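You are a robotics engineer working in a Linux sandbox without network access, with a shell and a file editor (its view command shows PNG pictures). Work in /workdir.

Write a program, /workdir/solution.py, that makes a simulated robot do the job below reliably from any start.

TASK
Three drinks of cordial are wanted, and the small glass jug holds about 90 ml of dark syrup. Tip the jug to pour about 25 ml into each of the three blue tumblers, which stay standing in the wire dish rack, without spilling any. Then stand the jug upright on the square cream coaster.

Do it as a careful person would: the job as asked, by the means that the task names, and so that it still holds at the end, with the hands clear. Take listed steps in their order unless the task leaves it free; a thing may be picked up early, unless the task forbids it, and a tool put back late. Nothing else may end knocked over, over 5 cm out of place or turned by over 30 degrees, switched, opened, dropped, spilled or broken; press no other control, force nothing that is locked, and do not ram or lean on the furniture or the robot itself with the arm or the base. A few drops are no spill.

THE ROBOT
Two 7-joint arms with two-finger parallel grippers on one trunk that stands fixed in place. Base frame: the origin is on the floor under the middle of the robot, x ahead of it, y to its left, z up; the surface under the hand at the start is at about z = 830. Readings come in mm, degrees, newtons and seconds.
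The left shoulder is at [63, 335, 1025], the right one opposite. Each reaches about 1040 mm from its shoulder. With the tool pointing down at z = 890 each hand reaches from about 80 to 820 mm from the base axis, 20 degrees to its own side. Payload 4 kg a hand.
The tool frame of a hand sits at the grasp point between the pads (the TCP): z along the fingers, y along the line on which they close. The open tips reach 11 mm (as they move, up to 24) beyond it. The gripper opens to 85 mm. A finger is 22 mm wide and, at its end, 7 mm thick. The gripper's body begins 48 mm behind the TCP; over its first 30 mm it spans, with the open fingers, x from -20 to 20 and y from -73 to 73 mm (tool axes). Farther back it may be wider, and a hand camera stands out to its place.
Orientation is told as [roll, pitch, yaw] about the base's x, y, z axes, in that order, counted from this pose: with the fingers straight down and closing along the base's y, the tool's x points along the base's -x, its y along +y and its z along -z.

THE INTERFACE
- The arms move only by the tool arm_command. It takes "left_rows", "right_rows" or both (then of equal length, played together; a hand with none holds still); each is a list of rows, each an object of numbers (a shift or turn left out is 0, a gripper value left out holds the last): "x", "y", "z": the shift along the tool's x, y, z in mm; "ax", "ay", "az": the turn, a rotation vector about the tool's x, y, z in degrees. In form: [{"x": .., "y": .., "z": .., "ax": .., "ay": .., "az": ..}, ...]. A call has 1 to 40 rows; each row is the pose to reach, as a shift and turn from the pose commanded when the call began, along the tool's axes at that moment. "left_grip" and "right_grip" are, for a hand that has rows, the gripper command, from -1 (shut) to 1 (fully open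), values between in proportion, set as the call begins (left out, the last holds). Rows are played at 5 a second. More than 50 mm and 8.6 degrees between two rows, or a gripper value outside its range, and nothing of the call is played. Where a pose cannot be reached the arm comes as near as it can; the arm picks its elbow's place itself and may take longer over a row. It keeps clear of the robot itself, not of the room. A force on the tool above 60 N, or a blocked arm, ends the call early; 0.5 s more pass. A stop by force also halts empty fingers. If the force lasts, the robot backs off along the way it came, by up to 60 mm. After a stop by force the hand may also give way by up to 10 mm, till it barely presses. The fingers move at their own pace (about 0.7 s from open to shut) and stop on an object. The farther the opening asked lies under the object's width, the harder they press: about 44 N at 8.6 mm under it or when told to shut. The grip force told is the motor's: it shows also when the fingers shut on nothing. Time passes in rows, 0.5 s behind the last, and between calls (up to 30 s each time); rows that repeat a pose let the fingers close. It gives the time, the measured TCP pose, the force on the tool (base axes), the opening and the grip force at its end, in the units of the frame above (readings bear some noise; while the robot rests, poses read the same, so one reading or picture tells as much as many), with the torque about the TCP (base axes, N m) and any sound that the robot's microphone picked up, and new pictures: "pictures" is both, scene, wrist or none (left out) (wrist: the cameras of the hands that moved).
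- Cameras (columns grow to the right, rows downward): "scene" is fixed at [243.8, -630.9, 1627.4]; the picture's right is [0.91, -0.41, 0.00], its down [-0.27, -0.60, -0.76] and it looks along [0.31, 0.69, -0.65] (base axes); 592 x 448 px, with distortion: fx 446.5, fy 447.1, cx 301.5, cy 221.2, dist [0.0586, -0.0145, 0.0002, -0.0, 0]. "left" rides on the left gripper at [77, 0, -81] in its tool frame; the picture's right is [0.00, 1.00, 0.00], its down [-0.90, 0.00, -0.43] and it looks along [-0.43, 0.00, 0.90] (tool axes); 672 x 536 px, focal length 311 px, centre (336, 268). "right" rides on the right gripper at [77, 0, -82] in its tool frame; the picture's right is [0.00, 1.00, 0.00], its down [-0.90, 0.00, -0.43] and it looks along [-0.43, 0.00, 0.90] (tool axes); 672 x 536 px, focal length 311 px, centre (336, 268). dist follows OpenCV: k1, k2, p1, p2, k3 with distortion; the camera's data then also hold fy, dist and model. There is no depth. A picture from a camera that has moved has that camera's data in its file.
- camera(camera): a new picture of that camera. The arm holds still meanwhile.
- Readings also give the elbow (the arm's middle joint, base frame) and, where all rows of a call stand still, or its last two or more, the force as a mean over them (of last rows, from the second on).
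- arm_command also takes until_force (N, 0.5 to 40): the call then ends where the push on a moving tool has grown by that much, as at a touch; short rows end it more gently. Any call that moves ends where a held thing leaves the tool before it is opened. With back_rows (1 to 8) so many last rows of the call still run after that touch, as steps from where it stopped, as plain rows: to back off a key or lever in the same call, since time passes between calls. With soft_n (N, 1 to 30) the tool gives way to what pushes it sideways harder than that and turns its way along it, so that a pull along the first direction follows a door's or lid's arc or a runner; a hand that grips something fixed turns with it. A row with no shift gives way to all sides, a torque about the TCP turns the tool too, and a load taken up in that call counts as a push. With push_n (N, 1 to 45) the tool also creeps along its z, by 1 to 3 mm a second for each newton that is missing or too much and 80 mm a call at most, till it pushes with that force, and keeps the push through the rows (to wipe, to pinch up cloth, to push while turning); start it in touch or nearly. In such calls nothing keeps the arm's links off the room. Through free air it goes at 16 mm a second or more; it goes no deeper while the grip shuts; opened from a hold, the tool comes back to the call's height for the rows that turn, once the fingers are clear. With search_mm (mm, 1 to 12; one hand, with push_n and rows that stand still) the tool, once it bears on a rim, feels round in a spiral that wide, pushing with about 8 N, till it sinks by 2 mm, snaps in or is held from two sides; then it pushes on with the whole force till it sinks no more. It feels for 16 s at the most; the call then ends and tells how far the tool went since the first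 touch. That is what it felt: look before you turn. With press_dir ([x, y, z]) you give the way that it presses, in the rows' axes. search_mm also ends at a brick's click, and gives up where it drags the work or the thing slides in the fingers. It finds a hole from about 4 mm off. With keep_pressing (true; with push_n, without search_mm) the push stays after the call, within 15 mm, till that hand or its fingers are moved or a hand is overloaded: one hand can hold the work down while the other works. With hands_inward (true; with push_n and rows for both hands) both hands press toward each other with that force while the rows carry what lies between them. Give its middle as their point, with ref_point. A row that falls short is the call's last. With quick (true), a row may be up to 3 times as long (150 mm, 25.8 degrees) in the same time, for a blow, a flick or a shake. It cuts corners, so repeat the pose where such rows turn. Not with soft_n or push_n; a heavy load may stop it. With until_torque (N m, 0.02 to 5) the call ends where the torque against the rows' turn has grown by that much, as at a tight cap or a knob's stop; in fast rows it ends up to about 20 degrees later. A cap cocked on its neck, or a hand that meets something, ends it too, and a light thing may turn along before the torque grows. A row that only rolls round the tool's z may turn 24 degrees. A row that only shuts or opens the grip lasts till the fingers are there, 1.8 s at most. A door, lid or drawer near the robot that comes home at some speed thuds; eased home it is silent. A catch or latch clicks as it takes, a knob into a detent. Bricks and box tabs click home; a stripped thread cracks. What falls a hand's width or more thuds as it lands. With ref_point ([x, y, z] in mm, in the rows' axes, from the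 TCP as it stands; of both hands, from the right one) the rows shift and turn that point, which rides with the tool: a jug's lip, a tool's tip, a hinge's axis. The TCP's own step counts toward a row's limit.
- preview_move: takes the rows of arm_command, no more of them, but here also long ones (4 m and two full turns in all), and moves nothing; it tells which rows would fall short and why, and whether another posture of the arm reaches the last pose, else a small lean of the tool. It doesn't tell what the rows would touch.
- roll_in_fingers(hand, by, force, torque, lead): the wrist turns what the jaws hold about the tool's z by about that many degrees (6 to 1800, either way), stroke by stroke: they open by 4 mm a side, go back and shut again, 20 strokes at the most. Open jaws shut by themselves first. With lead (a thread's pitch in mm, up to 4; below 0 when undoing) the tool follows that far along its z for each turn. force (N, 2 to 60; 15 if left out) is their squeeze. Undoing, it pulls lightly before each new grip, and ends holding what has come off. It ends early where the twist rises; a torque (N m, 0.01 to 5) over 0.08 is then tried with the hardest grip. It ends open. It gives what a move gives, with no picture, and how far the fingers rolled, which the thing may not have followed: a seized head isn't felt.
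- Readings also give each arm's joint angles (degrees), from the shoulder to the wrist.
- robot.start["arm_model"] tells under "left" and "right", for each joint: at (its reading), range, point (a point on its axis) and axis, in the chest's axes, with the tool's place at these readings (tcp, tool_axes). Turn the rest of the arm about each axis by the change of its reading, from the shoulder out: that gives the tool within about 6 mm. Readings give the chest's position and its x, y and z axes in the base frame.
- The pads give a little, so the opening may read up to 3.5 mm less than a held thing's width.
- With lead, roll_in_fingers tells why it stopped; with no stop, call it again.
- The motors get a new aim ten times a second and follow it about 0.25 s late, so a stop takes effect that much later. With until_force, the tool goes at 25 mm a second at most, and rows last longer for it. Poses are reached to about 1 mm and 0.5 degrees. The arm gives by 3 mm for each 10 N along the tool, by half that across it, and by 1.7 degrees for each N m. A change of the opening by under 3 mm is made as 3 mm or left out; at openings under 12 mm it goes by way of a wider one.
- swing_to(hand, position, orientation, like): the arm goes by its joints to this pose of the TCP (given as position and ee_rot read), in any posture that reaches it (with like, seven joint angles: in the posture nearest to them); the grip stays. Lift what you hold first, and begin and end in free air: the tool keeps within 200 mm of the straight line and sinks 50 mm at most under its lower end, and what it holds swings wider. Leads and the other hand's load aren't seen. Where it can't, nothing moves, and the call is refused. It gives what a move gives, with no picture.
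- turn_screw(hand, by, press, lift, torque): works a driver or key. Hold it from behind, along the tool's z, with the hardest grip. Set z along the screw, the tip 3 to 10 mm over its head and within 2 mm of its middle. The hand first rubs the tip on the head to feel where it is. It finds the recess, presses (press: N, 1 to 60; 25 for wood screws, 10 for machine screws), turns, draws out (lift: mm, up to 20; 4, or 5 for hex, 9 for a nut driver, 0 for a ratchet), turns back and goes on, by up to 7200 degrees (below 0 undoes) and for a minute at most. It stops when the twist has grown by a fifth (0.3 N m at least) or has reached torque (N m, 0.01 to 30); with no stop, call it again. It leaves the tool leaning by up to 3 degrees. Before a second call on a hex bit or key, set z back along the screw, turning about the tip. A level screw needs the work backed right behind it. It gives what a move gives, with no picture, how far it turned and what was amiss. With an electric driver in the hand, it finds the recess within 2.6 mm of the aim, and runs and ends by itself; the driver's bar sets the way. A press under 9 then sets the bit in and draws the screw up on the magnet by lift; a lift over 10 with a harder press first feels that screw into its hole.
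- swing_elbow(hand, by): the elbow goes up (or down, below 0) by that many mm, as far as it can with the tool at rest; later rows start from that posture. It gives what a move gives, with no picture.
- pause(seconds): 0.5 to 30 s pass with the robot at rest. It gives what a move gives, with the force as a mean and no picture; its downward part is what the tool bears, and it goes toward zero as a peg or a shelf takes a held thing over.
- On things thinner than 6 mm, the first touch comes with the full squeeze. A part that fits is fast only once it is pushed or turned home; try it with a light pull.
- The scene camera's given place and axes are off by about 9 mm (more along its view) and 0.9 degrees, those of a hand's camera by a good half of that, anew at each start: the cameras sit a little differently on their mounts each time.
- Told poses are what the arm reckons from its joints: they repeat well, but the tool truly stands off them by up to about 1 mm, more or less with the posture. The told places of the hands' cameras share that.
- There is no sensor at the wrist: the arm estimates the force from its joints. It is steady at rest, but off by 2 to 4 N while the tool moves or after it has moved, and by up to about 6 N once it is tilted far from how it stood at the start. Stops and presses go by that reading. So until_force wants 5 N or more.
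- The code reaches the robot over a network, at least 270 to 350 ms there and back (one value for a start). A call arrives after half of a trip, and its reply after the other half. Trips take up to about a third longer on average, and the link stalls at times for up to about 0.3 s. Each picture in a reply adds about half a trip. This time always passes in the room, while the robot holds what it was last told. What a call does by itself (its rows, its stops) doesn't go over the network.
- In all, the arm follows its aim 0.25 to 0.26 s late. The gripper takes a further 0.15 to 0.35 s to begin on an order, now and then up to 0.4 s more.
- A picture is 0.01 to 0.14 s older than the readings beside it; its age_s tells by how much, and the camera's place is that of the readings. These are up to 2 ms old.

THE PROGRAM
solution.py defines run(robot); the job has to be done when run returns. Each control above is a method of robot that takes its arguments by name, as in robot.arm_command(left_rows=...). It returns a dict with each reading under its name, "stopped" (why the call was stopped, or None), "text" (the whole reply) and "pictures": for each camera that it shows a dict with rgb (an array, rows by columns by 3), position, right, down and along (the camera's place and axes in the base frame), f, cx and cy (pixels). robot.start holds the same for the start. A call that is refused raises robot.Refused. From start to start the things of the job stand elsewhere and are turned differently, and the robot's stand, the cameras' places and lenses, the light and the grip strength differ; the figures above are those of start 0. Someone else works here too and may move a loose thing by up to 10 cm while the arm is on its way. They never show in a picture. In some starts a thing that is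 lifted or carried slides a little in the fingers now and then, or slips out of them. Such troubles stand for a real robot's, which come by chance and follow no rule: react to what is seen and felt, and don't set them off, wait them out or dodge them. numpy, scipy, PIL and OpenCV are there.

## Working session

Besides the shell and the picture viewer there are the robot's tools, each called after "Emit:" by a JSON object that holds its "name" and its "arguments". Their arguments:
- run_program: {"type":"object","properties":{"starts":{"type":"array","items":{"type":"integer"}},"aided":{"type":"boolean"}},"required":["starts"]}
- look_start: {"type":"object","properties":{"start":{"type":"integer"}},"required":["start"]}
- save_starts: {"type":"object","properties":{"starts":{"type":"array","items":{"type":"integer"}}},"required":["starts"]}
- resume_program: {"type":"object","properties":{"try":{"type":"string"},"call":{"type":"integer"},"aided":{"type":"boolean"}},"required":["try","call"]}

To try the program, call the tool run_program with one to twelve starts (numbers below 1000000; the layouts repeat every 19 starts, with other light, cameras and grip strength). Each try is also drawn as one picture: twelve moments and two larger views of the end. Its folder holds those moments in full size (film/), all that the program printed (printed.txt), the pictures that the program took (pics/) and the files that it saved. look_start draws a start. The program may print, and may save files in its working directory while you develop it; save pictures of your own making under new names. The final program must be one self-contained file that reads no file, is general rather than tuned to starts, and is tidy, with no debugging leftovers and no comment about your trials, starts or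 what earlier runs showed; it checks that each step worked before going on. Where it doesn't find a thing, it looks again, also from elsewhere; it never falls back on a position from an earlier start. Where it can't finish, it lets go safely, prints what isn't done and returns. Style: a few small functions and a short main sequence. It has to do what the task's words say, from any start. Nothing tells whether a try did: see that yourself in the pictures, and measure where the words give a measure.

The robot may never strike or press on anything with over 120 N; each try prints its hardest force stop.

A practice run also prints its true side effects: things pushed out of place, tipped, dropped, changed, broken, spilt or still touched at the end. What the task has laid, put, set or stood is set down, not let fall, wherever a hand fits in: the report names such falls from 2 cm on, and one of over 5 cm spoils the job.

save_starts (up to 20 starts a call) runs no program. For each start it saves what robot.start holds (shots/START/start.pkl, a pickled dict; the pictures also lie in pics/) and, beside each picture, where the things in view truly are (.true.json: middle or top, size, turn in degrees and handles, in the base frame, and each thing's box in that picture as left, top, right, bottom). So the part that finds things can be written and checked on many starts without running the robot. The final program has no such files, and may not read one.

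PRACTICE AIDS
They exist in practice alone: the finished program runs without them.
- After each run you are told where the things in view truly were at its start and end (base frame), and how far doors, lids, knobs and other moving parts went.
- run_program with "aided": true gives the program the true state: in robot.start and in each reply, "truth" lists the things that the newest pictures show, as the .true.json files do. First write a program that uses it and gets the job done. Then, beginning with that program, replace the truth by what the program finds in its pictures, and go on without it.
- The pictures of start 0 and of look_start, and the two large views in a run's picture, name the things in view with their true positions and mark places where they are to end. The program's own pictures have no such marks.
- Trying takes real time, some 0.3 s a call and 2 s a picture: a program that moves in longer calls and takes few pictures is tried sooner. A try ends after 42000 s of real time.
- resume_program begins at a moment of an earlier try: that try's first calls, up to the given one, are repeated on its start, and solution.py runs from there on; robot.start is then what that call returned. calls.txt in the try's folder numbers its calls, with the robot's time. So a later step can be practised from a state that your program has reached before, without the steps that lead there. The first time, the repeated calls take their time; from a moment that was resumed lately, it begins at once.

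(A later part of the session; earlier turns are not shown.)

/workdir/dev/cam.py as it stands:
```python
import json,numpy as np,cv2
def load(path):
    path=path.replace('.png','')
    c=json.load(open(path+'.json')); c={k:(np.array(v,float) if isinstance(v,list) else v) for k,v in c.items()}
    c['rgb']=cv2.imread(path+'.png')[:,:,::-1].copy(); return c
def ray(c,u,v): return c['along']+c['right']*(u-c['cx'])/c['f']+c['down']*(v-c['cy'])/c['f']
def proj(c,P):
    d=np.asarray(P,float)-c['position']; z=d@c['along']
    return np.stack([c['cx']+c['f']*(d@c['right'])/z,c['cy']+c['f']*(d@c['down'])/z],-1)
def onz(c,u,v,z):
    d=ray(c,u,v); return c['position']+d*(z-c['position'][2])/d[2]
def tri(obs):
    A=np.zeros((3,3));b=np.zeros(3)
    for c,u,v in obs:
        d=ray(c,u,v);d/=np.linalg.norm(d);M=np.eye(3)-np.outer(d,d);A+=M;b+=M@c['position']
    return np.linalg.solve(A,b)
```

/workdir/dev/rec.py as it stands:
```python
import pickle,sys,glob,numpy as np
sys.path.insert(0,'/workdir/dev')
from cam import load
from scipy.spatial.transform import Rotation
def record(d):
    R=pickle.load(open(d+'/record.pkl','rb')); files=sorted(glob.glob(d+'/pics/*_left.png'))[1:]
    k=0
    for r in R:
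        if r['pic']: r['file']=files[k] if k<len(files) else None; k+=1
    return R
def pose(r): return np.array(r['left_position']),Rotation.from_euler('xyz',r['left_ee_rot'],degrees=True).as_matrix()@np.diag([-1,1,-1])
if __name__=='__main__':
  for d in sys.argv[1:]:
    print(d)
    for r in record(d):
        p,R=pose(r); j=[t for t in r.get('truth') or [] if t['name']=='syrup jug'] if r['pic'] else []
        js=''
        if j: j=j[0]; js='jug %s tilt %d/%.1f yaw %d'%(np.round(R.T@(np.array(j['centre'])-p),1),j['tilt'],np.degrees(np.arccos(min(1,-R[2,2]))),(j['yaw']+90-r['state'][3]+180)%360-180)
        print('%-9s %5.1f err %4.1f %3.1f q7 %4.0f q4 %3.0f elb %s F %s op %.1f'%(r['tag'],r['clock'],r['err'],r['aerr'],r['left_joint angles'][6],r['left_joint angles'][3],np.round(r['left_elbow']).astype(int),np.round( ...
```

Emit:
{"name": "run_program", "arguments": {"starts": [0,6,2,3,8,15], "aided": true}}

```text
start 0: the program ran to its end; ended at 107 s after 28 calls; force stops 0; side effects: none; picture: runs/017_start0/film.png
truly, at the start (base frame, mm): syrup jug middle [380.0, -215.0, 870.0], turned 119.0 degrees; plastic tumbler middle [808.0, 20.0, 913.0], turned 0.0 degrees; plastic tumbler middle [808.0, -60.0, 913.0], turned 0.0 degrees; plastic tumbler middle [808.0, -140.0, 913.0], turned 0.0 degrees; pulp coaster middle [689.0, 324.0, 837.0], turned -172.0 degrees; induction hob power button middle [405.0, 115.0, 838.0], slid to -0.0 (shut 0.0, open 2.0); induction hob right up button middle [405.0, 205.0, 838.0], slid to -0.0 (shut 0.0, open 2.0); induction hob right down button middle [405.0, 245.0, 838.0], slid to -0.0 (shut 0.0, open 2.0); induction hob right zone button middle [405.0, 295.0, 838.0], slid to -0.0 (shut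 0.0, open 2.0); dish cloth middle [554.0, -102.0, 831.0], its own corners [[445.0, 37.0, 831.0], [441.0, -230.0, 831.0], [655.0, -237.0, 831.0], [659.0, 30.0, 832.0]], 100% lying open
truly, at the end (base frame, mm): syrup jug middle [694.0, 334.0, 878.0], turned -25.0 degrees; plastic tumbler middle [808.0, -60.0, 913.0], turned 0.0 degrees; plastic tumbler middle [808.0, -140.0, 913.0], turned 0.0 degrees; pulp coaster middle [689.0, 324.0, 837.0], turned -172.0 degrees; induction hob power button middle [405.0, 115.0, 838.0], slid to -0.0 (shut 0.0, open 2.0); dish cloth middle [554.0, -102.0, 831.0], its own corners [[445.0, 37.0, 831.0], [441.0, -230.0, 831.0], [655.0, -237.0, 831.0], [659.0, 30.0, 832.0]], 100% lying open; chopstick pot middle [718.0, -80.0, 903.0], turned 0.0 degrees; kitchen tap middle [800.0, -572.0, 986.0], turned to -0.0 degrees (shut 0.0, open 28.0)
truly, parts that move: induction hob power button slides from 0 (shut) to 2 (open) mm: -0 at the start, -0 to -0 on the way, -0 at the end; induction hob right up button slides from 0 (shut) to 2 (open) mm: -0 at the start, -0 to -0 on the way, -0 at the end; induction hob right down button slides from 0 (shut) to 2 (open) mm: -0 at the start, -0 to -0 on the way, -0 at the end; induction hob right zone button slides from 0 (shut) to 2 (open) mm: -0 at the start, -0 to -0 on the way, -0 at the end; kitchen tap turns from 0 (shut) to 28 (open) degrees: -0 at the start, -0 to -0 on the way, -0 at the end; kettle lid turns from 0 (shut) to 82 (open) degrees: -0 at the start, -0 to -0 on the way, -0 at the end; chopstick drawer slides from 0 (shut) to 351 (open) mm: 0 at the start, 0 to 0 on the way, 0 at the end; bowl drawer slides from 0 (shut) to 351 (open) mm: 0 at the start, 0 to 0 on the way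, 0 at the end

start 6: the program ran to its end; ended at 107 s after 28 calls; force stops 0; side effects: none; picture: runs/017_start6/film.png
truly, at the start (base frame, mm): syrup jug middle [392.0, -42.0, 870.0], turned -88.0 degrees; plastic tumbler middle [808.0, 20.0, 913.0], turned 0.0 degrees; plastic tumbler middle [808.0, -60.0, 913.0], turned 0.0 degrees; plastic tumbler middle [808.0, -140.0, 913.0], turned 0.0 degrees; pulp coaster middle [692.0, 230.0, 837.0], turned 133.0 degrees; induction hob right up button middle [405.0, 205.0, 838.0], slid to -0.0 (shut 0.0, open 2.0); induction hob power button middle [405.0, 115.0, 838.0], slid to -0.0 (shut 0.0, open 2.0); induction hob right down button middle [405.0, 245.0, 838.0], slid to -0.0 (shut 0.0, open 2.0); induction hob right zone button middle [405.0, 295.0, 838.0], slid to -0.0 (shut 0.0, open 2.0); dish cloth middle [554.0, -102.0, 831.0], its own corners [[445.0, 37.0, 831.0], [441.0, -230.0, 831.0], [655.0, -237.0, 831.0], [659.0, 30.0, 832.0]], 100% lying open
truly, at the end (base frame, mm): syrup jug middle [694.0, 237.0, 878.0], turned -18.0 degrees; plastic tumbler middle [808.0, 20.0, 913.0], turned 0.0 degrees; plastic tumbler middle [808.0, -60.0, 913.0], turned 0.0 degrees; plastic tumbler middle [808.0, -140.0, 913.0], turned 0.0 degrees; pulp coaster middle [692.0, 230.0, 837.0], turned 133.0 degrees; induction hob right up button middle [405.0, 205.0, 838.0], slid to -0.0 (shut 0.0, open 2.0); induction hob right down button middle [405.0, 245.0, 838.0], slid to -0.0 (shut 0.0, open 2.0); induction hob power button middle [405.0, 115.0, 838.0], slid to -0.0 (shut 0.0, open 2.0); induction hob right zone button middle [405.0, 295.0, 838.0], slid to -0.0 (shut 0.0, open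 2.0); dish cloth middle [554.0, -102.0, 831.0], its own corners [[445.0, 37.0, 831.0], [441.0, -230.0, 831.0], [655.0, -237.0, 831.0], [659.0, 30.0, 832.0]], 100% lying open; chopstick pot middle [718.0, -80.0, 903.0], turned 0.0 degrees; kitchen tap middle [800.0, -572.0, 986.0], turned to -0.0 degrees (shut 0.0, open 28.0)
truly, parts that move: induction hob right up button slides from 0 (shut) to 2 (open) mm: -0 at the start, -0 to -0 on the way, -0 at the end; induction hob power button slides from 0 (shut) to 2 (open) mm: -0 at the start, -0 to -0 on the way, -0 at the end; induction hob right down button slides from 0 (shut) to 2 (open) mm: -0 at the start, -0 to -0 on the way, -0 at the end; induction hob right zone button slides from 0 (shut) to 2 (open) mm: -0 at the start, -0 to -0 on the way, -0 at the end; kitchen tap turns from 0 (shut) to 28 (open) degrees: -0 at the start, -0 to -0 on the way, -0 at the end; kettle lid turns from 0 (shut) to 82 (open) degrees: -0 at the start, -0 to -0 on the way, -0 at the end; chopstick drawer slides from 0 (shut) to 351 (open) mm: 0 at the start, 0 to 0 on the way, 0 at the end; bowl drawer slides from 0 (shut) to 351 (open) mm: 0 at the start, 0 to 0 on the way, 0 at the end

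start 2: the program ran to its end; ended at 107 s after 28 calls; force stops 0; side effects: none; picture: runs/017_start2/film.png
truly, at the start (base frame, mm): syrup jug middle [335.0, -131.0, 870.0], turned -107.0 degrees; plastic tumbler middle [758.0, -30.0, 913.0], turned 0.0 degrees; plastic tumbler middle [758.0, -110.0, 913.0], turned 0.0 degrees; plastic tumbler middle [758.0, -190.0, 913.0], turned 0.0 degrees; pulp coaster middle [622.0, 98.0, 837.0], turned 66.0 degrees; induction hob power button middle [355.0, 65.0, 838.0], slid to -0.0 (shut 0.0, open 2.0); induction hob right up button middle [355.0, 155.0, 838.0], slid to -0.0 (shut 0.0, open 2.0); induction hob right down button middle [355.0, 195.0, 838.0], slid to -0.0 (shut 0.0, open 2.0); induction hob right zone button middle [355.0, 245.0, 838.0], slid to -0.0 (shut 0.0, open 2.0); dish cloth middle [504.0, -152.0, 831.0], its own corners [[395.0, -13.0, 831.0], [391.0, -280.0, 831.0], [605.0, -287.0, 831.0], [609.0, -20.0, 832.0]], 100% lying open; skimmer middle [748.0, -220.0, 1369.0], turned -90.0 degrees
truly, at the end (base frame, mm): syrup jug middle [627.0, 106.0, 878.0], turned -26.0 degrees; plastic tumbler middle [758.0, -30.0, 913.0], turned 0.0 degrees; plastic tumbler middle [758.0, -110.0, 913.0], turned 0.0 degrees; plastic tumbler middle [758.0, -190.0, 913.0], turned 0.0 degrees; pulp coaster middle [622.0, 98.0, 837.0], turned 66.0 degrees; induction hob right down button middle [355.0, 195.0, 838.0], slid to -0.0 (shut 0.0, open 2.0); induction hob right up button middle [355.0, 155.0, 838.0], slid to -0.0 (shut 0.0, open 2.0); induction hob power button middle [355.0, 65.0, 838.0], slid to -0.0 (shut 0.0, open 2.0); wooden spatula middle [752.0, -329.0, 1331.0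], turned -90.0 degrees; sealed food box middle [832.0, -650.0, 1240.0], turned 0.0 degrees; chopstick pot middle [668.0, -130.0, 903.0], turned 0.0 degrees; sealed food box middle [832.0, -650.0, 1300.0], turned 0.0 degrees; dish cloth middle [504.0, -152.0, 831.0], its own corners [[395.0, -13.0, 831.0], [391.0, -280.0, 831.0], [605.0, -287.0, 831.0], [609.0, -20.0, 832.0]], 100% lying open
truly, parts that move: induction hob power button slides from 0 (shut) to 2 (open) mm: -0 at the start, -0 to -0 on the way, -0 at the end; induction hob right up button slides from 0 (shut) to 2 (open) mm: -0 at the start, -0 to -0 on the way, -0 at the end; induction hob right down button slides from 0 (shut) to 2 (open) mm: -0 at the start, -0 to -0 on the way, -0 at the end; induction hob right zone button slides from 0 (shut) to 2 (open) mm: -0 at the start, -0 to -0 on the way, -0 at the end; kitchen tap turns from 0 (shut) to 28 (open) degrees: -0 at the start, -0 to -0 on the way, -0 at the end; kettle lid turns from 0 (shut) to 82 (open) degrees: -0 at the start, -0 to -0 on the way, -0 at the end; chopstick drawer slides from 0 (shut) to 351 (open) mm: 0 at the start, 0 to 0 on the way, 0 at the end; bowl drawer slides from 0 (shut) to 351 (open) mm: 0 at the start, 0 to 0 on the way, 0 at the end

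start 3: the program ran to its end; ended at 102 s after 28 calls; force stops 0; side effects: none; picture: runs/017_start3/film.png
truly, at the start (base frame, mm): syrup jug middle [303.0, -68.0, 870.0], turned -80.0 degrees; plastic tumbler middle [758.0, 20.0, 913.0], turned 0.0 degrees; plastic tumbler middle [758.0, -60.0, 913.0], turned 0.0 degrees; plastic tumbler middle [758.0, -140.0, 913.0], turned 0.0 degrees; pulp coaster middle [575.0, 229.0, 837.0], turned 154.0 degrees; induction hob power button middle [355.0, 115.0, 838.0], slid to -0.0 (shut 0.0, open 2.0); induction hob right up button middle [355.0, 205.0, 838.0], slid to -0.0 (shut 0.0, open 2.0); induction hob right down button middle [355.0, 245.0, 838.0], slid to -0.0 (shut 0.0, open 2.0); induction hob right zone button middle [355.0, 295.0, 838.0], slid to -0.0 (shut 0.0, open 2.0); dish cloth middle [504.0, -102.0, 831.0], its own corners [[395.0, 37.0, 831.0], [391.0, -230.0, 831.0], [605.0, -237.0, 831.0], [609.0, 30.0, 832.0]], 100% lying open; skimmer middle [748.0, -170.0, 1369.0], turned -90.0 degrees; wooden spatula middle [752.0, -279.0, 1331.0], turned -90.0 degrees; chopstick pot middle [668.0, -80.0, 903.0], turned 0.0 degrees
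truly, at the end (base frame, mm): syrup jug middle [580.0, 238.0, 878.0], turned -29.0 degrees; plastic tumbler middle [758.0, 20.0, 913.0], turned 0.0 degrees; plastic tumbler middle [758.0, -60.0, 913.0], turned 0.0 degrees; plastic tumbler middle [758.0, -140.0, 913.0], turned 0.0 degrees; pulp coaster middle [575.0, 229.0, 837.0], turned 154.0 degrees; induction hob right up button middle [355.0, 205.0, 838.0], slid to -0.0 (shut 0.0, open 2.0); induction hob right down button middle [355.0, 245.0, 838.0], slid to -0.0 (shut 0.0, open 2.0); induction hob power button middle [355.0, 115.0, 838.0], slid to -0.0 (shut 0.0, open 2.0); induction hob right zone button middle [355.0, 295.0, 838.0], slid to -0.0 (shut 0.0, open 2.0); kitchen tap middle [750.0, -572.0, 986.0], turned to -0.0 degrees (shut 0.0, open 28.0); induction hob left up button middle [355.0, 475.0, 838.0], slid to -0.0 (shut 0.0, open 2.0); chopstick pot middle [668.0, -80.0, 903.0], turned 0.0 degrees; dish cloth middle [504.0, -102.0, 831.0], its own corners [[395.0, 37.0, 831.0], [391.0, -230.0, 831.0], [605.0, -237.0, 831.0], [609.0, 30.0, 832.0]], 100% lying open; wooden spatula middle [752.0, -279.0, 1331.0], turned -90.0 degrees; induction hob left down button middle [355.0, 515.0, 838.0], slid to -0.0 (shut 0.0, open 2.0)
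truly, parts that move: induction hob power button slides from 0 (shut) to 2 (open) mm: -0 at the start, -0 to -0 on the way, -0 at the end; induction hob right up button slides from 0 (shut) to 2 (open) mm: -0 at the start, -0 to -0 on the way, -0 at the end; induction hob right down button slides from 0 (shut) to 2 (open) mm: -0 at the start, -0 to -0 on the way, -0 at the end; induction hob right zone button slides from 0 (shut) to 2 (open) mm: -0 at the start, -0 to -0 on the way, -0 at the end; kettle lid turns from 0 (shut) to 82 (open) degrees: -0 at the start, -0 to -0 on the way, -0 at the end; chopstick drawer slides from 0 (shut) to 351 (open) mm: 0 at the start, 0 to 0 on the way, 0 at the end; bowl drawer slides from 0 (shut) to 351 (open) mm: 0 at the start, 0 to 0 on the way, 0 at the end; induction hob left up button slides from 0 (shut) to 2 (open) mm: -0 at the start, -0 to -0 on the way, -0 at the end

start 8: the program crashed; ended at 60 s after 18 calls; force stops 0; side effects: syrup jug tipped; syrup jug is still touched; picture: runs/017_start8/film.png
truly, at the start (base frame, mm): syrup jug middle [353.0, 87.0, 870.0], turned 176.0 degrees; plastic tumbler middle [758.0, 70.0, 913.0], turned 0.0 degrees; plastic tumbler middle [758.0, -10.0, 913.0], turned 0.0 degrees; plastic tumbler middle [758.0, -90.0, 913.0], turned 0.0 degrees; pulp coaster middle [581.0, 340.0, 837.0], turned 145.0 degrees; induction hob right up button middle [355.0, 255.0, 838.0], slid to -0.0 (shut 0.0, open 2.0); induction hob right down button middle [355.0, 295.0, 838.0], slid to -0.0 (shut 0.0, open 2.0); induction hob right zone button middle [355.0, 345.0, 838.0], slid to -0.0 (shut 0.0, open 2.0); induction hob power button middle [355.0, 165.0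, 838.0], slid to -0.0 (shut 0.0, open 2.0); skimmer middle [748.0, -120.0, 1369.0], turned -90.0 degrees; dish cloth middle [504.0, -52.0, 831.0], its own corners [[395.0, 87.0, 831.0], [391.0, -180.0, 831.0], [605.0, -187.0, 831.0], [609.0, 80.0, 832.0]], 100% lying open; wooden spatula middle [752.0, -229.0, 1331.0], turned -90.0 degrees; chopstick pot middle [668.0, -30.0, 903.0], turned 0.0 degrees; pot brush middle [760.0, -20.0, 1439.0], turned -90.0 degrees; induction hob left up button middle [355.0, 525.0, 838.0], slid to -0.0 (shut 0.0, open 2.0)
truly, at the end (base frame, mm): syrup jug middle [798.0, 30.0, 1050.0], turned -93.0 degrees; plastic tumbler middle [758.0, 70.0, 913.0], turned 0.0 degrees; plastic tumbler middle [758.0, -10.0, 913.0], turned 0.0 degrees; plastic tumbler middle [758.0, -90.0, 913.0], turned 0.0 degrees; pulp coaster middle [581.0, 340.0, 837.0], turned 145.0 degrees; chopstick pot middle [668.0, -30.0, 903.0], turned 0.0 degrees; dish rack middle [718.0, -50.0, 892.0], turned -90.0 degrees; steel cup middle [698.0, -170.0, 888.0], turned 0.0 degrees; skimmer middle [748.0, -120.0, 1369.0], turned -90.0 degrees; wooden spatula middle [752.0, -229.0, 1331.0], turned -90.0 degrees; dish cloth middle [504.0, -52.0, 831.0], its own corners [[395.0, 87.0, 831.0], [391.0, -180.0, 831.0], [605.0, -187.0, 831.0], [609.0, 80.0, 832.0]], 100% lying open; pot brush middle [760.0, -20.0, 1439.0], turned -90.0 degrees; kitchen tap middle [750.0, -522.0, 986.0], turned to -0.0 degrees (shut 0.0, open 28.0); kettle middle [905.0, -350.0, 1046.0], turned 0.0 degrees; kettle base middle [874.0, -350.0, 943.0], turned 0.0 degrees
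truly, parts that move: induction hob right up button slides from 0 (shut) to 2 (open) mm: -0 at the start, -0 to -0 on the way, -0 at the end; induction hob right down button slides from 0 (shut) to 2 (open) mm: -0 at the start, -0 to -0 on the way, -0 at the end; induction hob right zone button slides from 0 (shut) to 2 (open) mm: -0 at the start, -0 to -0 on the way, -0 at the end; induction hob power button slides from 0 (shut) to 2 (open) mm: -0 at the start, -0 to -0 on the way, -0 at the end; induction hob left up button slides from 0 (shut) to 2 (open) mm: -0 at the start, -0 to -0 on the way, -0 at the end; kitchen tap turns from 0 (shut) to 28 (open) degrees: -0 at the start, -0 to -0 on the way, -0 at the end; chopstick drawer slides from 0 (shut) to 351 (open) mm: 0 at the start, 0 to 0 on the way, 0 at the end; induction hob left down button slides from 0 (shut) to 2 (open) mm: -0 at the start, -0 to -0 on the way, -0 at the end
Traceback (most recent call last):
  File "solution.py", line 122, in run
    tag('pour%d'%k); H.play([lip_state(T,t) for t in tilts],LIP,look=True)
                     ~~~~~~^^^^^^^^^^^^^^^^^^^^^^^^^^^^^^^^^^^^^^^^^^^^^^^
  File "solution.py", line 57, in play
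    self.reply = self.robot.arm_command(left_rows=rows, **options)
                 ~~~~~~~~~~~~~~~~~~~~~~^^^^^^^^^^^^^^^^^^^^^^^^^^^
Refused: row 1 steps farther than a row can; nothing moved

start 15: the program ran to its end; ended at 106 s after 28 calls; force stops 0; side effects: none; picture: runs/017_start15/film.png
truly, at the start (base frame, mm): syrup jug middle [318.0, -57.0, 870.0], turned 144.0 degrees; plastic tumbler middle [758.0, -30.0, 913.0], turned 0.0 degrees; plastic tumbler middle [758.0, -110.0, 913.0], turned 0.0 degrees; plastic tumbler middle [758.0, -190.0, 913.0], turned 0.0 degrees; pulp coaster middle [650.0, 116.0, 837.0], turned 11.0 degrees; induction hob right up button middle [355.0, 155.0, 838.0], slid to -0.0 (shut 0.0, open 2.0); induction hob right down button middle [355.0, 195.0, 838.0], slid to -0.0 (shut 0.0, open 2.0); induction hob power button middle [355.0, 65.0, 838.0], slid to -0.0 (shut 0.0, open 2.0); induction hob right zone button middle [355.0, 245.0, 838.0], slid to -0.0 (shut 0.0, open 2.0); dish cloth middle [504.0, -152.0, 831.0], its own corners [[395.0, -13.0, 831.0], [391.0, -280.0, 831.0], [605.0, -287.0, 831.0], [609.0, -20.0, 832.0]], 100% lying open; skimmer middle [748.0, -220.0, 1369.0], turned -90.0 degrees
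truly, at the end (base frame, mm): syrup jug middle [654.0, 127.0, 878.0], turned -22.0 degrees; plastic tumbler middle [758.0, -30.0, 913.0], turned 0.0 degrees; plastic tumbler middle [758.0, -110.0, 913.0], turned 0.0 degrees; plastic tumbler middle [758.0, -190.0, 913.0], turned 0.0 degrees; pulp coaster middle [650.0, 116.0, 837.0], turned 11.0 degrees; induction hob right down button middle [355.0, 195.0, 838.0], slid to -0.0 (shut 0.0, open 2.0); induction hob right up button middle [355.0, 155.0, 838.0], slid to -0.0 (shut 0.0, open 2.0); induction hob right zone button middle [355.0, 245.0, 838.0], slid to -0.0 (shut 0.0, open 2.0); induction hob power button middle [355.0, 65.0, 838.0], slid to -0.0 (shut 0.0, open 2.0); induction hob left up button middle [355.0, 425.0, 838.0], slid to -0.0 (shut 0.0, open 2.0); induction hob left down button middle [355.0, 465.0, 838.0], slid to -0.0 (shut 0.0, open 2.0); wooden spatula middle [752.0, -329.0, 1331.0], turned -90.0 degrees; kitchen tap middle [750.0, -622.0, 986.0], turned to -0.0 degrees (shut 0.0, open 28.0); induction hob left zone button middle [355.0, 515.0, 838.0], slid to -0.0 (shut 0.0, open 2.0); dish cloth middle [504.0, -152.0, 831.0], its own corners [[395.0, -13.0, 831.0], [391.0, -280.0, 831.0], [605.0, -287.0, 831.0], [609.0, -20.0, 832.0]], 100% lying open
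truly, parts that move: induction hob right up button slides from 0 (shut) to 2 (open) mm: -0 at the start, -0 to -0 on the way, -0 at the end; induction hob right down button slides from 0 (shut) to 2 (open) mm: -0 at the start, -0 to -0 on the way, -0 at the end; induction hob power button slides from 0 (shut) to 2 (open) mm: -0 at the start, -0 to -0 on the way, -0 at the end; induction hob right zone button slides from 0 (shut) to 2 (open) mm: -0 at the start, -0 to -0 on the way, -0 at the end; kitchen tap turns from 0 (shut) to 28 (open) degrees: -0 at the start, -0 to -0 on the way, -0 at the end; chopstick drawer slides from 0 (shut) to 351 (open) mm: 0 at the start, 0 to 0 on the way, 0 at the end; bowl drawer slides from 0 (shut) to 351 (open) mm: 0 at the start, 0 to 0 on the way, 0 at the end; kettle lid turns from 0 (shut) to 82 (open) degrees: -0 at the start, -0 to -0 on the way, -0 at the end
```

```bash
cd /workdir; for n in 0 6 2 3 8 15; do python3 dev/rec.py runs/017_start$n | awk '/jug|stopped|runs/ {print}' | sed 's/ q7.*op / op /' | cut -c1-120 | grep -v "orbit\|tumblers" ; done
```

```text
runs/017_start0
hover      20.5 err  1.2 0.1 op 85.3 jug [-12.6   0.2  70.2] tilt 0/0.1 yaw 0 
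grip       26.4 err  0.4 0.1 op 55.8 jug [-11.5   0.3   1.4] tilt 0/0.1 yaw 0 
lift       29.8 err  0.5 0.1 op 55.8 jug [-11.5   1.1   1.2] tilt 0/0.1 yaw 0 
carry      36.4 err  1.0 0.3 op 55.8 jug [-12.2   0.7   1. ] tilt 0/0.2 yaw 0 
over0      43.5 err  0.7 0.1 op 55.8 jug [-11.5   0.6   1.5] tilt 44/43.5 yaw 0 
pour0      52.5 err  0.5 0.5 op 55.8 jug [-11.4  -0.1   1.3] tilt 55/55.4 yaw 0 
over1      55.8 err  1.2 0.2 op 55.8 jug [-12.1   0.2   1.4] tilt 55/55.1 yaw 0 
pour1      65.5 err  0.8 0.1 op 55.8 jug [-11.2   0.4   0.7] tilt 66/66.0 yaw 0 
over2      68.8 err  1.1 0.1 op 55.8 jug [-11.8   0.3   1. ] tilt 66/66.1 yaw 0 
pour2      78.6 err  1.7 0.2 op 55.8 jug [-11.1  -0.    0.5] tilt 79/78.9 yaw 0 
coaster    88.5 err  1.6 0.2 op 55.8 jug [-11.5   1.    1.2] tilt 0/0.2 yaw 5 
low        92.7 err  1.3 0.1 op 55.8 jug [-11.8   1.5   1.5] tilt 0/0.1 yaw 5 
set        95.9 err  8.8 0.4 op 55.8  stopped in row 11 (left hand): the force on the tool changed by as much as was ask
rise      101.3 err  1.1 0.1 op 85.3 jug [-10.3   0.2 110.8] tilt 0/0.1 yaw 5 
check     103.2 err  1.1 0.1 op 85.3 jug [45.6  0.3 88. ] tilt 0/0.1 yaw 5 
runs/017_start6
hover      25.8 err  0.7 0.2 op 85.2 jug [-12.   -0.2  70.1] tilt 0/0.1 yaw 0 
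grip       32.5 err  0.5 0.1 op 55.6 jug [-11.3  -0.3   1.3] tilt 0/0.1 yaw 0 
lift       35.9 err  1.3 0.1 op 55.6 jug [-11.3   0.5   1.8] tilt 1/0.0 yaw 3 
carry      38.7 err  0.8 0.6 op 55.6 jug [-11.4   0.7   1.8] tilt 2/0.5 yaw 2 
over0      46.0 err  1.1 0.3 op 55.6 jug [-11.9   0.2   2. ] tilt 43/43.6 yaw 2 
pour0      55.1 err  1.0 0.4 op 55.2 jug [-9.4  1.4  1.5] tilt 55/55.0 yaw 6 
over1      57.8 err  0.6 0.3 op 55.2 jug [-9.2  0.9  1.5] tilt 55/55.3 yaw 6 
pour1      67.6 err  0.7 0.5 op 55.2 jug [-9.8  1.2  2.3] tilt 65/65.9 yaw 4 
over2      71.0 err  1.5 0.2 op 55.2 jug [-9.4  1.5  1.4] tilt 66/66.0 yaw 5 
pour2      80.0 err  0.7 0.2 op 54.4 jug [-8.2  1.5  1.9] tilt 79/79.0 yaw 4 
coaster    89.9 err  2.0 0.2 op 54.4 jug [-8.2  2.3  2.1] tilt 2/0.1 yaw 12 
low        94.2 err  0.8 0.4 op 54.4 jug [-8.7  1.9  1.6] tilt 3/0.3 yaw 12 
set        97.4 err  9.8 0.6 op 54.4  stopped in row 11 (left hand): the force on the tool changed by as much as was ask
rise      102.2 err  0.8 0.4 op 85.2 jug [ -6.7   1.5 109.9] tilt 0/0.2 yaw 12 
check     104.1 err  0.9 0.4 op 85.2 jug [49.3  1.9 89.1] tilt 0/0.3 yaw 12 
runs/017_start2
hover      26.1 err  1.1 0.1 op 85.2 jug [-11.3  -0.9  70.1] tilt 0/0.1 yaw 0 
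grip       32.2 err  0.3 0.5 op 55.6 jug [-12.1  -0.4   1.3] tilt 0/0.5 yaw 0 
lift       35.7 err  0.8 0.3 op 55.6 jug [-11.9  -0.6   1.3] tilt 1/0.3 yaw 0 
carry      38.9 err  0.7 0.3 op 55.6 jug [-11.6   0.1   0.7] tilt 1/0.2 yaw 0 
over0      46.0 err  0.8 0.2 op 55.6 jug [-12.6   0.3   0.5] tilt 44/43.7 yaw 0 
pour0      55.0 err  1.0 0.2 op 55.6 jug [-12.3   0.2   0.8] tilt 55/55.0 yaw 0 
over1      57.7 err  0.7 0.4 op 55.6 jug [-10.6   1.3   2.5] tilt 54/54.8 yaw 0 
pour1      66.7 err  0.8 0.5 op 55.6 jug [-10.4   0.4   2.3] tilt 66/66.4 yaw 0 
over2      69.4 err  0.5 0.3 op 55.6 jug [-11.2   1.1   2. ] tilt 65/66.0 yaw 0 
pour2      78.4 err  1.0 0.2 op 55.6 jug [-10.8   1.1   1.9] tilt 79/79.1 yaw 0 
coaster    88.6 err  0.6 0.2 op 55.6 jug [-10.    1.3   2.4] tilt 2/0.1 yaw 4 
low        93.6 err  0.4 0.2 op 55.6 jug [-10.5   0.4   2.2] tilt 2/0.1 yaw 4 
set        96.7 err 10.1 0.1 op 55.6  stopped in row 10 (left hand): the force on the tool changed by as much as was ask
rise      102.0 err  0.5 0.1 op 85.2 jug [ -9.1  -0.4 110.5] tilt 0/0.1 yaw 4 
check     104.0 err  0.5 0.2 op 85.2 jug [47.5 -0.4 88.7] tilt 0/0.1 yaw 4 
runs/017_start3
hover      24.8 err  0.4 0.3 op 85.0 jug [-11.4   0.2  70.4] tilt 0/0.2 yaw 0 
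grip       30.8 err  0.3 0.3 op 55.8 jug [-11.4   0.9   0.8] tilt 0/0.3 yaw 0 
lift       34.1 err  0.5 0.5 op 55.8 jug [-11.1  -0.1   0.2] tilt 1/0.3 yaw 1 
carry      37.5 err  1.6 0.3 op 55.8 jug [-11.5  -0.2   0.8] tilt 0/0.3 yaw 0 
over0      44.3 err  1.2 0.4 op 55.8 jug [-10.2   0.2   1.1] tilt 44/43.8 yaw 0 
pour0      53.3 err  1.0 0.4 op 55.8 jug [-9.9  1.1  0.8] tilt 55/55.0 yaw 0 
over1      56.0 err  0.8 0.3 op 55.8 jug [-11.2   0.4   1. ] tilt 55/55.2 yaw 0 
pour1      65.2 err  1.5 0.3 op 55.8 jug [-10.6   0.9   1.1] tilt 66/66.0 yaw 0 
over2      67.7 err  1.2 0.2 op 55.8 jug [-10.    0.6   1.4] tilt 66/66.3 yaw 0 
pour2      76.7 err  0.7 0.3 op 55.8 jug [-10.6   1.1   1.2] tilt 79/78.7 yaw 0 
coaster    85.9 err  0.9 0.5 op 55.8 jug [-11.2   0.3   1. ] tilt 0/0.4 yaw 1 
low        90.1 err  0.7 0.4 op 55.8 jug [-11.5   0.3   0.5] tilt 0/0.3 yaw 1 
set        93.1 err  8.6 0.4 op 55.8  stopped in row 10 (left hand): the force on the tool changed by as much as was ask
rise       98.0 err  0.5 0.4 op 85.0 jug [-10.3  -0.2 109.8] tilt 0/0.2 yaw 1 
check      99.8 err  0.7 0.2 op 85.0 jug [46.7 -0.6 89.3] tilt 0/0.2 yaw 1 
runs/017_start8
hover      21.2 err  0.7 0.2 op 85.3 jug [-11.4   0.5  70.3] tilt 0/0.2 yaw 0 
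grip       27.3 err  0.9 0.3 op 55.7 jug [-11.8  -0.8   0.9] tilt 0/0.1 yaw 0 
lift       30.7 err  0.7 0.2 op 55.7 jug [-11.3   0.3   2.8] tilt 1/0.2 yaw 3 
carry      38.7 err  0.4 0.3 op 55.7 jug [-11.4   0.6   2. ] tilt 1/0.2 yaw 2 
over0      45.6 err  0.7 0.3 op 55.7 jug [-10.7  -1.    1.7] tilt 43/43.7 yaw 0 
pour0      54.6 err  0.5 0.2 op 55.7 jug [-10.4  -1.    1.5] tilt 54/55.0 yaw 0 
over1      56.5 err 47.9 3.2 op 55.7 jug [-11.2  -0.8   1.4] tilt 54/55.2 yaw 3 
pour1      57.8 err 48.6 11.3 op 55.7 jug [-10.5  -0.9   1.9] tilt 54/55.2 yaw 3 
over2      59.2 err 128.2 13.4 op 55.7 jug [-10.3  -1.1   1.8] tilt 54/55.2 yaw 8 
runs/017_start15
hover      22.1 err  0.5 0.1 op 85.3 jug [-11.3  -0.   70.4] tilt 0/0.1 yaw 0 
grip       28.8 err  0.2 0.0 op 55.8 jug [-12.1  -0.7   1.2] tilt 0/0.1 yaw 0 
lift       32.3 err  0.2 0.2 op 55.8 jug [-12.1  -0.6   0.9] tilt 0/0.2 yaw 0 
carry      39.5 err  0.7 0.3 op 55.8 jug [-12.7   1.8   2.7] tilt 1/0.3 yaw 4 
over0      46.5 err  0.9 0.5 op 55.1 jug [-11.3   1.8   2.2] tilt 43/43.3 yaw 5 
pour0      55.6 err  0.7 0.3 op 55.1 jug [-12.1   2.3   2.3] tilt 55/55.1 yaw 3 
over1      58.3 err  0.6 0.2 op 55.1 jug [-11.2   2.5   2.6] tilt 55/55.2 yaw 4 
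pour1      67.4 err  0.3 0.3 op 55.1 jug [-11.4   1.9   2.3] tilt 66/66.3 yaw 2 
over2      70.0 err  0.6 0.5 op 55.1 jug [-11.8   2.5   2.2] tilt 66/65.9 yaw 2 
pour2      79.0 err  1.3 0.4 op 55.1 jug [-11.5   2.3   2.4] tilt 79/79.0 yaw 1 
coaster    88.7 err  1.7 0.3 op 55.1 jug [-11.1   2.    2.3] tilt 1/0.2 yaw 8 
low        93.1 err  0.9 0.2 op 55.1 jug [-11.9   2.1   2.2] tilt 1/0.1 yaw 8 
set        96.2 err  9.8 0.2 op 55.1  stopped in row 10 (left hand): the force on the tool changed by as much as was ask
rise      101.2 err  0.6 0.3 op 85.3 jug [-11.6   2.2 109.6] tilt 0/0.3 yaw 8 
check     103.2 err  0.7 0.2 op 85.3 jug [44.9  1.5 89.1] tilt 0/0.2 yaw 8 
```

```bash
cd /workdir; python3 - <<'EOF'
import sys; sys.path.insert(0,'dev')
from rec import *
for r in record('runs/017_start8')[-5:]:
    print(r['tag'],r['stopped'],r['left_joint angles'],r['left_elbow'],r['left_position'],r['left_ee_rot'],np.round(r['state']))
    print('   ',[l for l in r['text'].split('\n') if not l.startswith(('left_','right_','chest','truth'))][:8])
    print('   ',[k for k in r if not k.startswith(('left_','right_'))])
EOF
python3 dev/rec.py runs/016_start5 | grep "over\|pour"; python3 - <<'EOF'
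import sys; sys.path.insert(0,'/workdir/dev')
from rec import *
import glob
for d in sorted(glob.glob('/workdir/runs/01[67]_start*')):
    print(d[-12:])
    for r in record(d):
        if r['tag'][:4] in('over','pour'): print('  ',r['tag'],r['clock'],r['left_joint angles'],r['left_elbow'])
EOF
```

```text
over0 None [175.4, -60.1, 100.2, 66.3, 97.4, 71.9, 115.4] [422.0, 345.9, 1239.9] [789.1, 70.1, 1039.9] [-0.1, -43.7, -0.5] [ 7.460e+02  7.000e+01  1.052e+03 -1.000e+00  4.400e+01]
    ['clock: 45.6', "left joints allow a turn about the tool's z of: [60.0, -290.0]"]
    ['stopped', 'text', 'clock', "left joints allow a turn about the tool's z of", 'chest position', 'chest axes', 'truth', 'tag', 'state', 'pic', 'err', 'aerr', 'file']
pour0 None [172.6, -59.2, 103.1, 79.4, 111.4, 67.0, 99.8] [417.1, 363.0, 1245.9] [790.8, 69.1, 1042.3] [0.0, -55.0, -1.0] [ 7.460e+02  7.000e+01  1.046e+03 -1.000e+00  5.500e+01]
    ['clock: 54.6', "left joints allow a turn about the tool's z of: [80.0, -290.0]"]
    ['stopped', 'text', 'clock', "left joints allow a turn about the tool's z of", 'chest position', 'chest axes', 'truth', 'tag', 'state', 'pic', 'err', 'aerr', 'file']
over1 None [175.5, -65.8, 94.0, 76.7, 118.3, 73.6, 104.3] [441.0, 348.0, 1202.9] [790.5, 34.2, 1042.6] [0.0, -55.2, -3.2] [ 746.   -9. 1046.   -6.   55.]
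    ['clock: 56.5', 'left hand out of reach, approached as far as the arm can: row 4 (row 4: joint 1 at its end (1 is at the shoulder); short by 7.0 mm and 0.0 degrees)', "left joints allow a turn about the tool's z of: [70.0, -280.0]"]
    ['stopped', 'text', 'clock', 'left hand out of reach, approached as far as the arm can', "left joints allow a turn about the tool's z of", 'chest position', 'chest axes', 'truth', 'tag', 'state', 'pic', 'err', 'aerr', 'file']
pour1 None [175.5, -65.7, 94.1, 76.7, 118.3, 73.6, 104.2] [441.0, 348.0, 1202.9] [790.5, 34.3, 1042.5] [0.0, -55.2, -3.3] [ 746.   -9. 1046.   -6.   66.]
    ['clock: 57.8', 'left hand out of reach, approached as far as the arm can: row 1 (row 1: joint 1 at its end (1 is at the shoulder); short by 48.0 mm and 3.0 degrees)', "left joints allow a turn about the tool's z of: [70.0, -280.0]"]
    ['stopped', 'text', 'clock', 'left hand out of reach, approached as far as the arm can', "left joints allow a turn about the tool's z of", 'chest position', 'chest axes', 'truth', 'tag', 'state', 'pic', 'err', 'aerr', 'file']
over2 None [175.4, -65.9, 93.8, 76.6, 118.3, 73.0, 104.3] [440.9, 347.9, 1202.0] [790.7, 31.5, 1042.6] [-0.8, -55.2, -3.0] [ 746.  -88. 1046.  -11.   66.]
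    ['clock: 59.2', 'left hand out of reach, approached as far as the arm can: row 2 (row 2: joint 1 at its end (1 is at the shoulder); short by 10.0 mm and 1.0 degrees)', "left joints allow a turn about the tool's z of: [70.0, -280.0]"]
    ['stopped', 'text', 'clock', 'left hand out of reach, approached as far as the arm can', "left joints allow a turn about the tool's z of", 'chest position', 'chest axes', 'truth', 'tag', 'state', 'pic', 'err', 'aerr', 'file']
hover      36.4 err  1.0 0.3 q7  -39 q4 106 elb [ 158  248 1426] F [ 0 -1  2] op 85.1 jug [-12.3   0.2  70.4] tilt 0/0.1 yaw 0 
hover2     38.4 err  0.8 0.5 q7  -39 q4 107 elb [ 159  245 1425] F [ 0 -1  2] op 85.1  
over0      61.2 err  1.5 0.3 q7  132 q4  64 elb [ 318  235 1343] F [0 0 3] op 55.6 jug [-10.3   0.3   1.4] tilt 43/43.5 yaw 0 
pour0      70.3 err  1.7 0.3 q7  108 q4  78 elb [ 282  196 1356] F [1 0 4] op 55.6 jug [-10.8   0.5   1.8] tilt 55/55.1 yaw 0 
over1      72.9 err  0.7 0.3 q7  112 q4  70 elb [ 297  178 1338] F [1 1 5] op 55.6 jug [-10.2  -0.1   1.7] tilt 55/55.1 yaw 0 
pour1      82.1 err  1.0 0.4 q7   71 q4  81 elb [ 235   81 1316] F [ 1 -1  6] op 55.6 jug [-10.   -0.2   1.2] tilt 66/66.0 yaw 0 
over2      84.7 err  0.8 0.4 q7   85 q4  71 elb [ 259   90 1308] F [2 1 5] op 55.6 jug [-10.4   0.4   1.3] tilt 66/66.2 yaw 0 
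pour2      93.8 err  1.0 0.1 q7   64 q4  80 elb [ 178  -55 1147] F [ 2 -1  6] op 55.6 jug [-11.3  -0.1   1.2] tilt 79/78.8 yaw 0 
/016_start14
   over0 57.8 [30.3, 55.6, -2.6, 34.4, 24.6, 51.6, 146.7] [362.0, 160.0, 1262.9]
   pour0 66.8 [36.5, 49.6, 9.9, 55.0, 31.9, 28.5, 130.7] [321.9, 143.9, 1297.1]
   over1 69.5 [38.3, 56.6, 4.9, 40.3, 31.0, 35.9, 136.2] [339.2, 117.0, 1256.1]
   pour1 78.6 [46.9, 54.4, 22.5, 54.7, 41.2, 17.9, 113.9] [298.8, 83.0, 1268.0]
   over2 81.3 [46.0, 61.5, 14.5, 38.5, 39.7, 25.4, 121.1] [321.2, 67.1, 1224.0]
   pour2 90.5 [59.4, 65.9, 49.7, 51.0, 46.1, 6.8, 87.1] [263.0, 2.0, 1192.1]
s/016_start5
   over0 61.2 [21.3, 40.9, -9.9, 64.4, 38.3, 40.0, 132.1] [318.1, 234.9, 1343.1]
   pour0 70.3 [32.4, 37.9, 7.0, 78.0, 55.5, 22.9, 107.6] [282.0, 195.9, 1356.1]
   over1 72.9 [33.9, 41.9, 1.4, 70.3, 53.9, 25.7, 112.5] [297.1, 178.1, 1337.9]
   pour1 82.1 [56.2, 45.7, 39.7, 80.7, 75.7, 5.0, 71.2] [235.0, 81.2, 1316.0]
   over2 84.7 [51.4, 47.4, 24.0, 70.9, 70.3, 14.1, 84.6] [258.9, 90.0, 1308.0]
   pour2 93.8 [74.5, 72.3, 83.2, 80.1, 46.3, -17.2, 64.3] [178.0, -54.9, 1146.9]
s/017_start0
   over0 43.5 [29.4, 51.1, 4.5, 43.5, 18.4, 46.6, 147.2] [347.9, 174.0, 1288.8]
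   pour0 52.5 [36.6, 46.8, 15.7, 61.6, 28.6, 24.6, 131.4] [310.9, 151.0, 1312.0]
   over1 55.8 [38.9, 52.2, 12.7, 49.7, 25.6, 30.7, 135.6] [323.0, 125.0, 1280.9]
   pour1 65.5 [49.9, 52.4, 33.1, 63.2, 33.1, 11.6, 115.7] [281.0, 77.0, 1279.1]
   over2 68.8 [48.2, 57.0, 24.3, 49.7, 33.2, 19.2, 120.5] [300.0, 69.9, 1252.1]
   pour2 78.6 [63.3, 66.6, 61.1, 60.8, 30.1, -0.1, 95.0] [242.1, -13.0, 1186.9]
/017_start15
   over0 46.5 [32.5, 46.9, -0.6, 52.0, 25.6, 43.6, 141.8] [322.0, 168.8, 1313.1]
   pour0 55.6 [40.8, 43.2, 12.7, 68.3, 37.5, 22.8, 123.6] [282.1, 145.9, 1331.1]
   over1 58.3 [42.2, 49.1, 7.4, 56.1, 36.7, 29.1, 127.5] [298.9, 120.1, 1300.1]
   pour1 67.4 [56.1, 50.2, 33.0, 68.3, 47.0, 10.2, 102.4] [247.0, 64.0, 1291.9]
   over2 70.0 [51.7, 54.5, 19.6, 54.3, 45.7, 18.1, 111.2] [277.9, 64.2, 1268.0]
   pour2 79.0 [70.7, 66.8, 65.3, 65.0, 42.2, -2.9, 80.5] [197.1, -34.1, 1185.0]
s/017_start2
   over0 46.0 [33.4, 46.7, 1.1, 52.6, 24.6, 42.8, 142.3] [318.9, 166.0, 1312.9]
   pour0 55.0 [41.5, 43.4, 14.0, 67.9, 35.5, 22.9, 124.8] [281.1, 142.2, 1329.0]
   over1 57.7 [42.3, 49.0, 8.0, 55.9, 34.7, 29.1, 129.5] [299.0, 120.1, 1300.0]
   pour1 66.7 [56.5, 50.1, 34.3, 68.9, 44.4, 8.7, 104.2] [245.0, 62.0, 1292.1]
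   over2 69.4 [52.6, 54.8, 21.4, 53.8, 43.4, 18.7, 112.4] [273.9, 59.1, 1265.0]
   pour2 78.4 [70.6, 67.0, 65.5, 65.0, 38.9, -3.5, 83.4] [198.1, -34.2, 1183.9]
s/017_start3
   over0 44.3 [28.4, 43.2, -2.9, 59.4, 30.2, 40.4, 137.8] [316.1, 198.0, 1332.1]
   pour0 53.3 [37.7, 40.4, 11.8, 73.5, 44.0, 21.9, 117.7] [280.1, 167.2, 1344.0]
   over1 56.0 [39.2, 45.1, 6.4, 64.1, 43.0, 25.9, 121.1] [295.0, 146.1, 1320.9]
   pour1 65.2 [56.3, 47.6, 36.2, 74.8, 55.9, 7.9, 92.2] [238.9, 73.0, 1306.1]
   over2 67.7 [53.0, 51.0, 24.7, 63.7, 55.0, 14.1, 98.9] [262.9, 71.0, 1288.0]
   pour2 76.7 [72.9, 68.1, 73.3, 73.1, 43.6, -9.9, 74.0] [184.9, -42.1, 1176.1]
s/017_start6
   over0 46.0 [27.9, 50.9, 0.6, 43.8, 22.4, 46.7, 145.4] [351.1, 181.8, 1290.0]
   pour0 55.1 [35.3, 46.9, 12.6, 61.0, 32.9, 26.2, 128.2] [315.0, 157.0, 1311.2]
   over1 57.8 [37.0, 52.0, 7.6, 50.0, 32.5, 31.2, 132.2] [327.9, 134.0, 1283.0]
   pour1 67.6 [47.9, 51.7, 28.7, 63.0, 41.9, 12.6, 109.6] [287.1, 88.1, 1283.0]
   over2 71.0 [47.2, 56.8, 21.2, 49.2, 38.2, 20.3, 117.7] [304.1, 75.0, 1253.1]
   pour2 80.0 [63.6, 66.6, 61.4, 61.0, 36.3, -0.3, 88.6] [240.9, -14.1, 1187.0]
s/017_start8
   over0 45.6 [175.4, -60.1, 100.2, 66.3, 97.4, 71.9, 115.4] [422.0, 345.9, 1239.9]
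   pour0 54.6 [172.6, -59.2, 103.1, 79.4, 111.4, 67.0, 99.8] [417.1, 363.0, 1245.9]
   over1 56.5 [175.5, -65.8, 94.0, 76.7, 118.3, 73.6, 104.3] [441.0, 348.0, 1202.9]
   pour1 57.8 [175.5, -65.7, 94.1, 76.7, 118.3, 73.6, 104.2] [441.0, 348.0, 1202.9]
   over2 59.2 [175.4, -65.9, 93.8, 76.6, 118.3, 73.0, 104.3] [440.9, 347.9, 1202.0]
```

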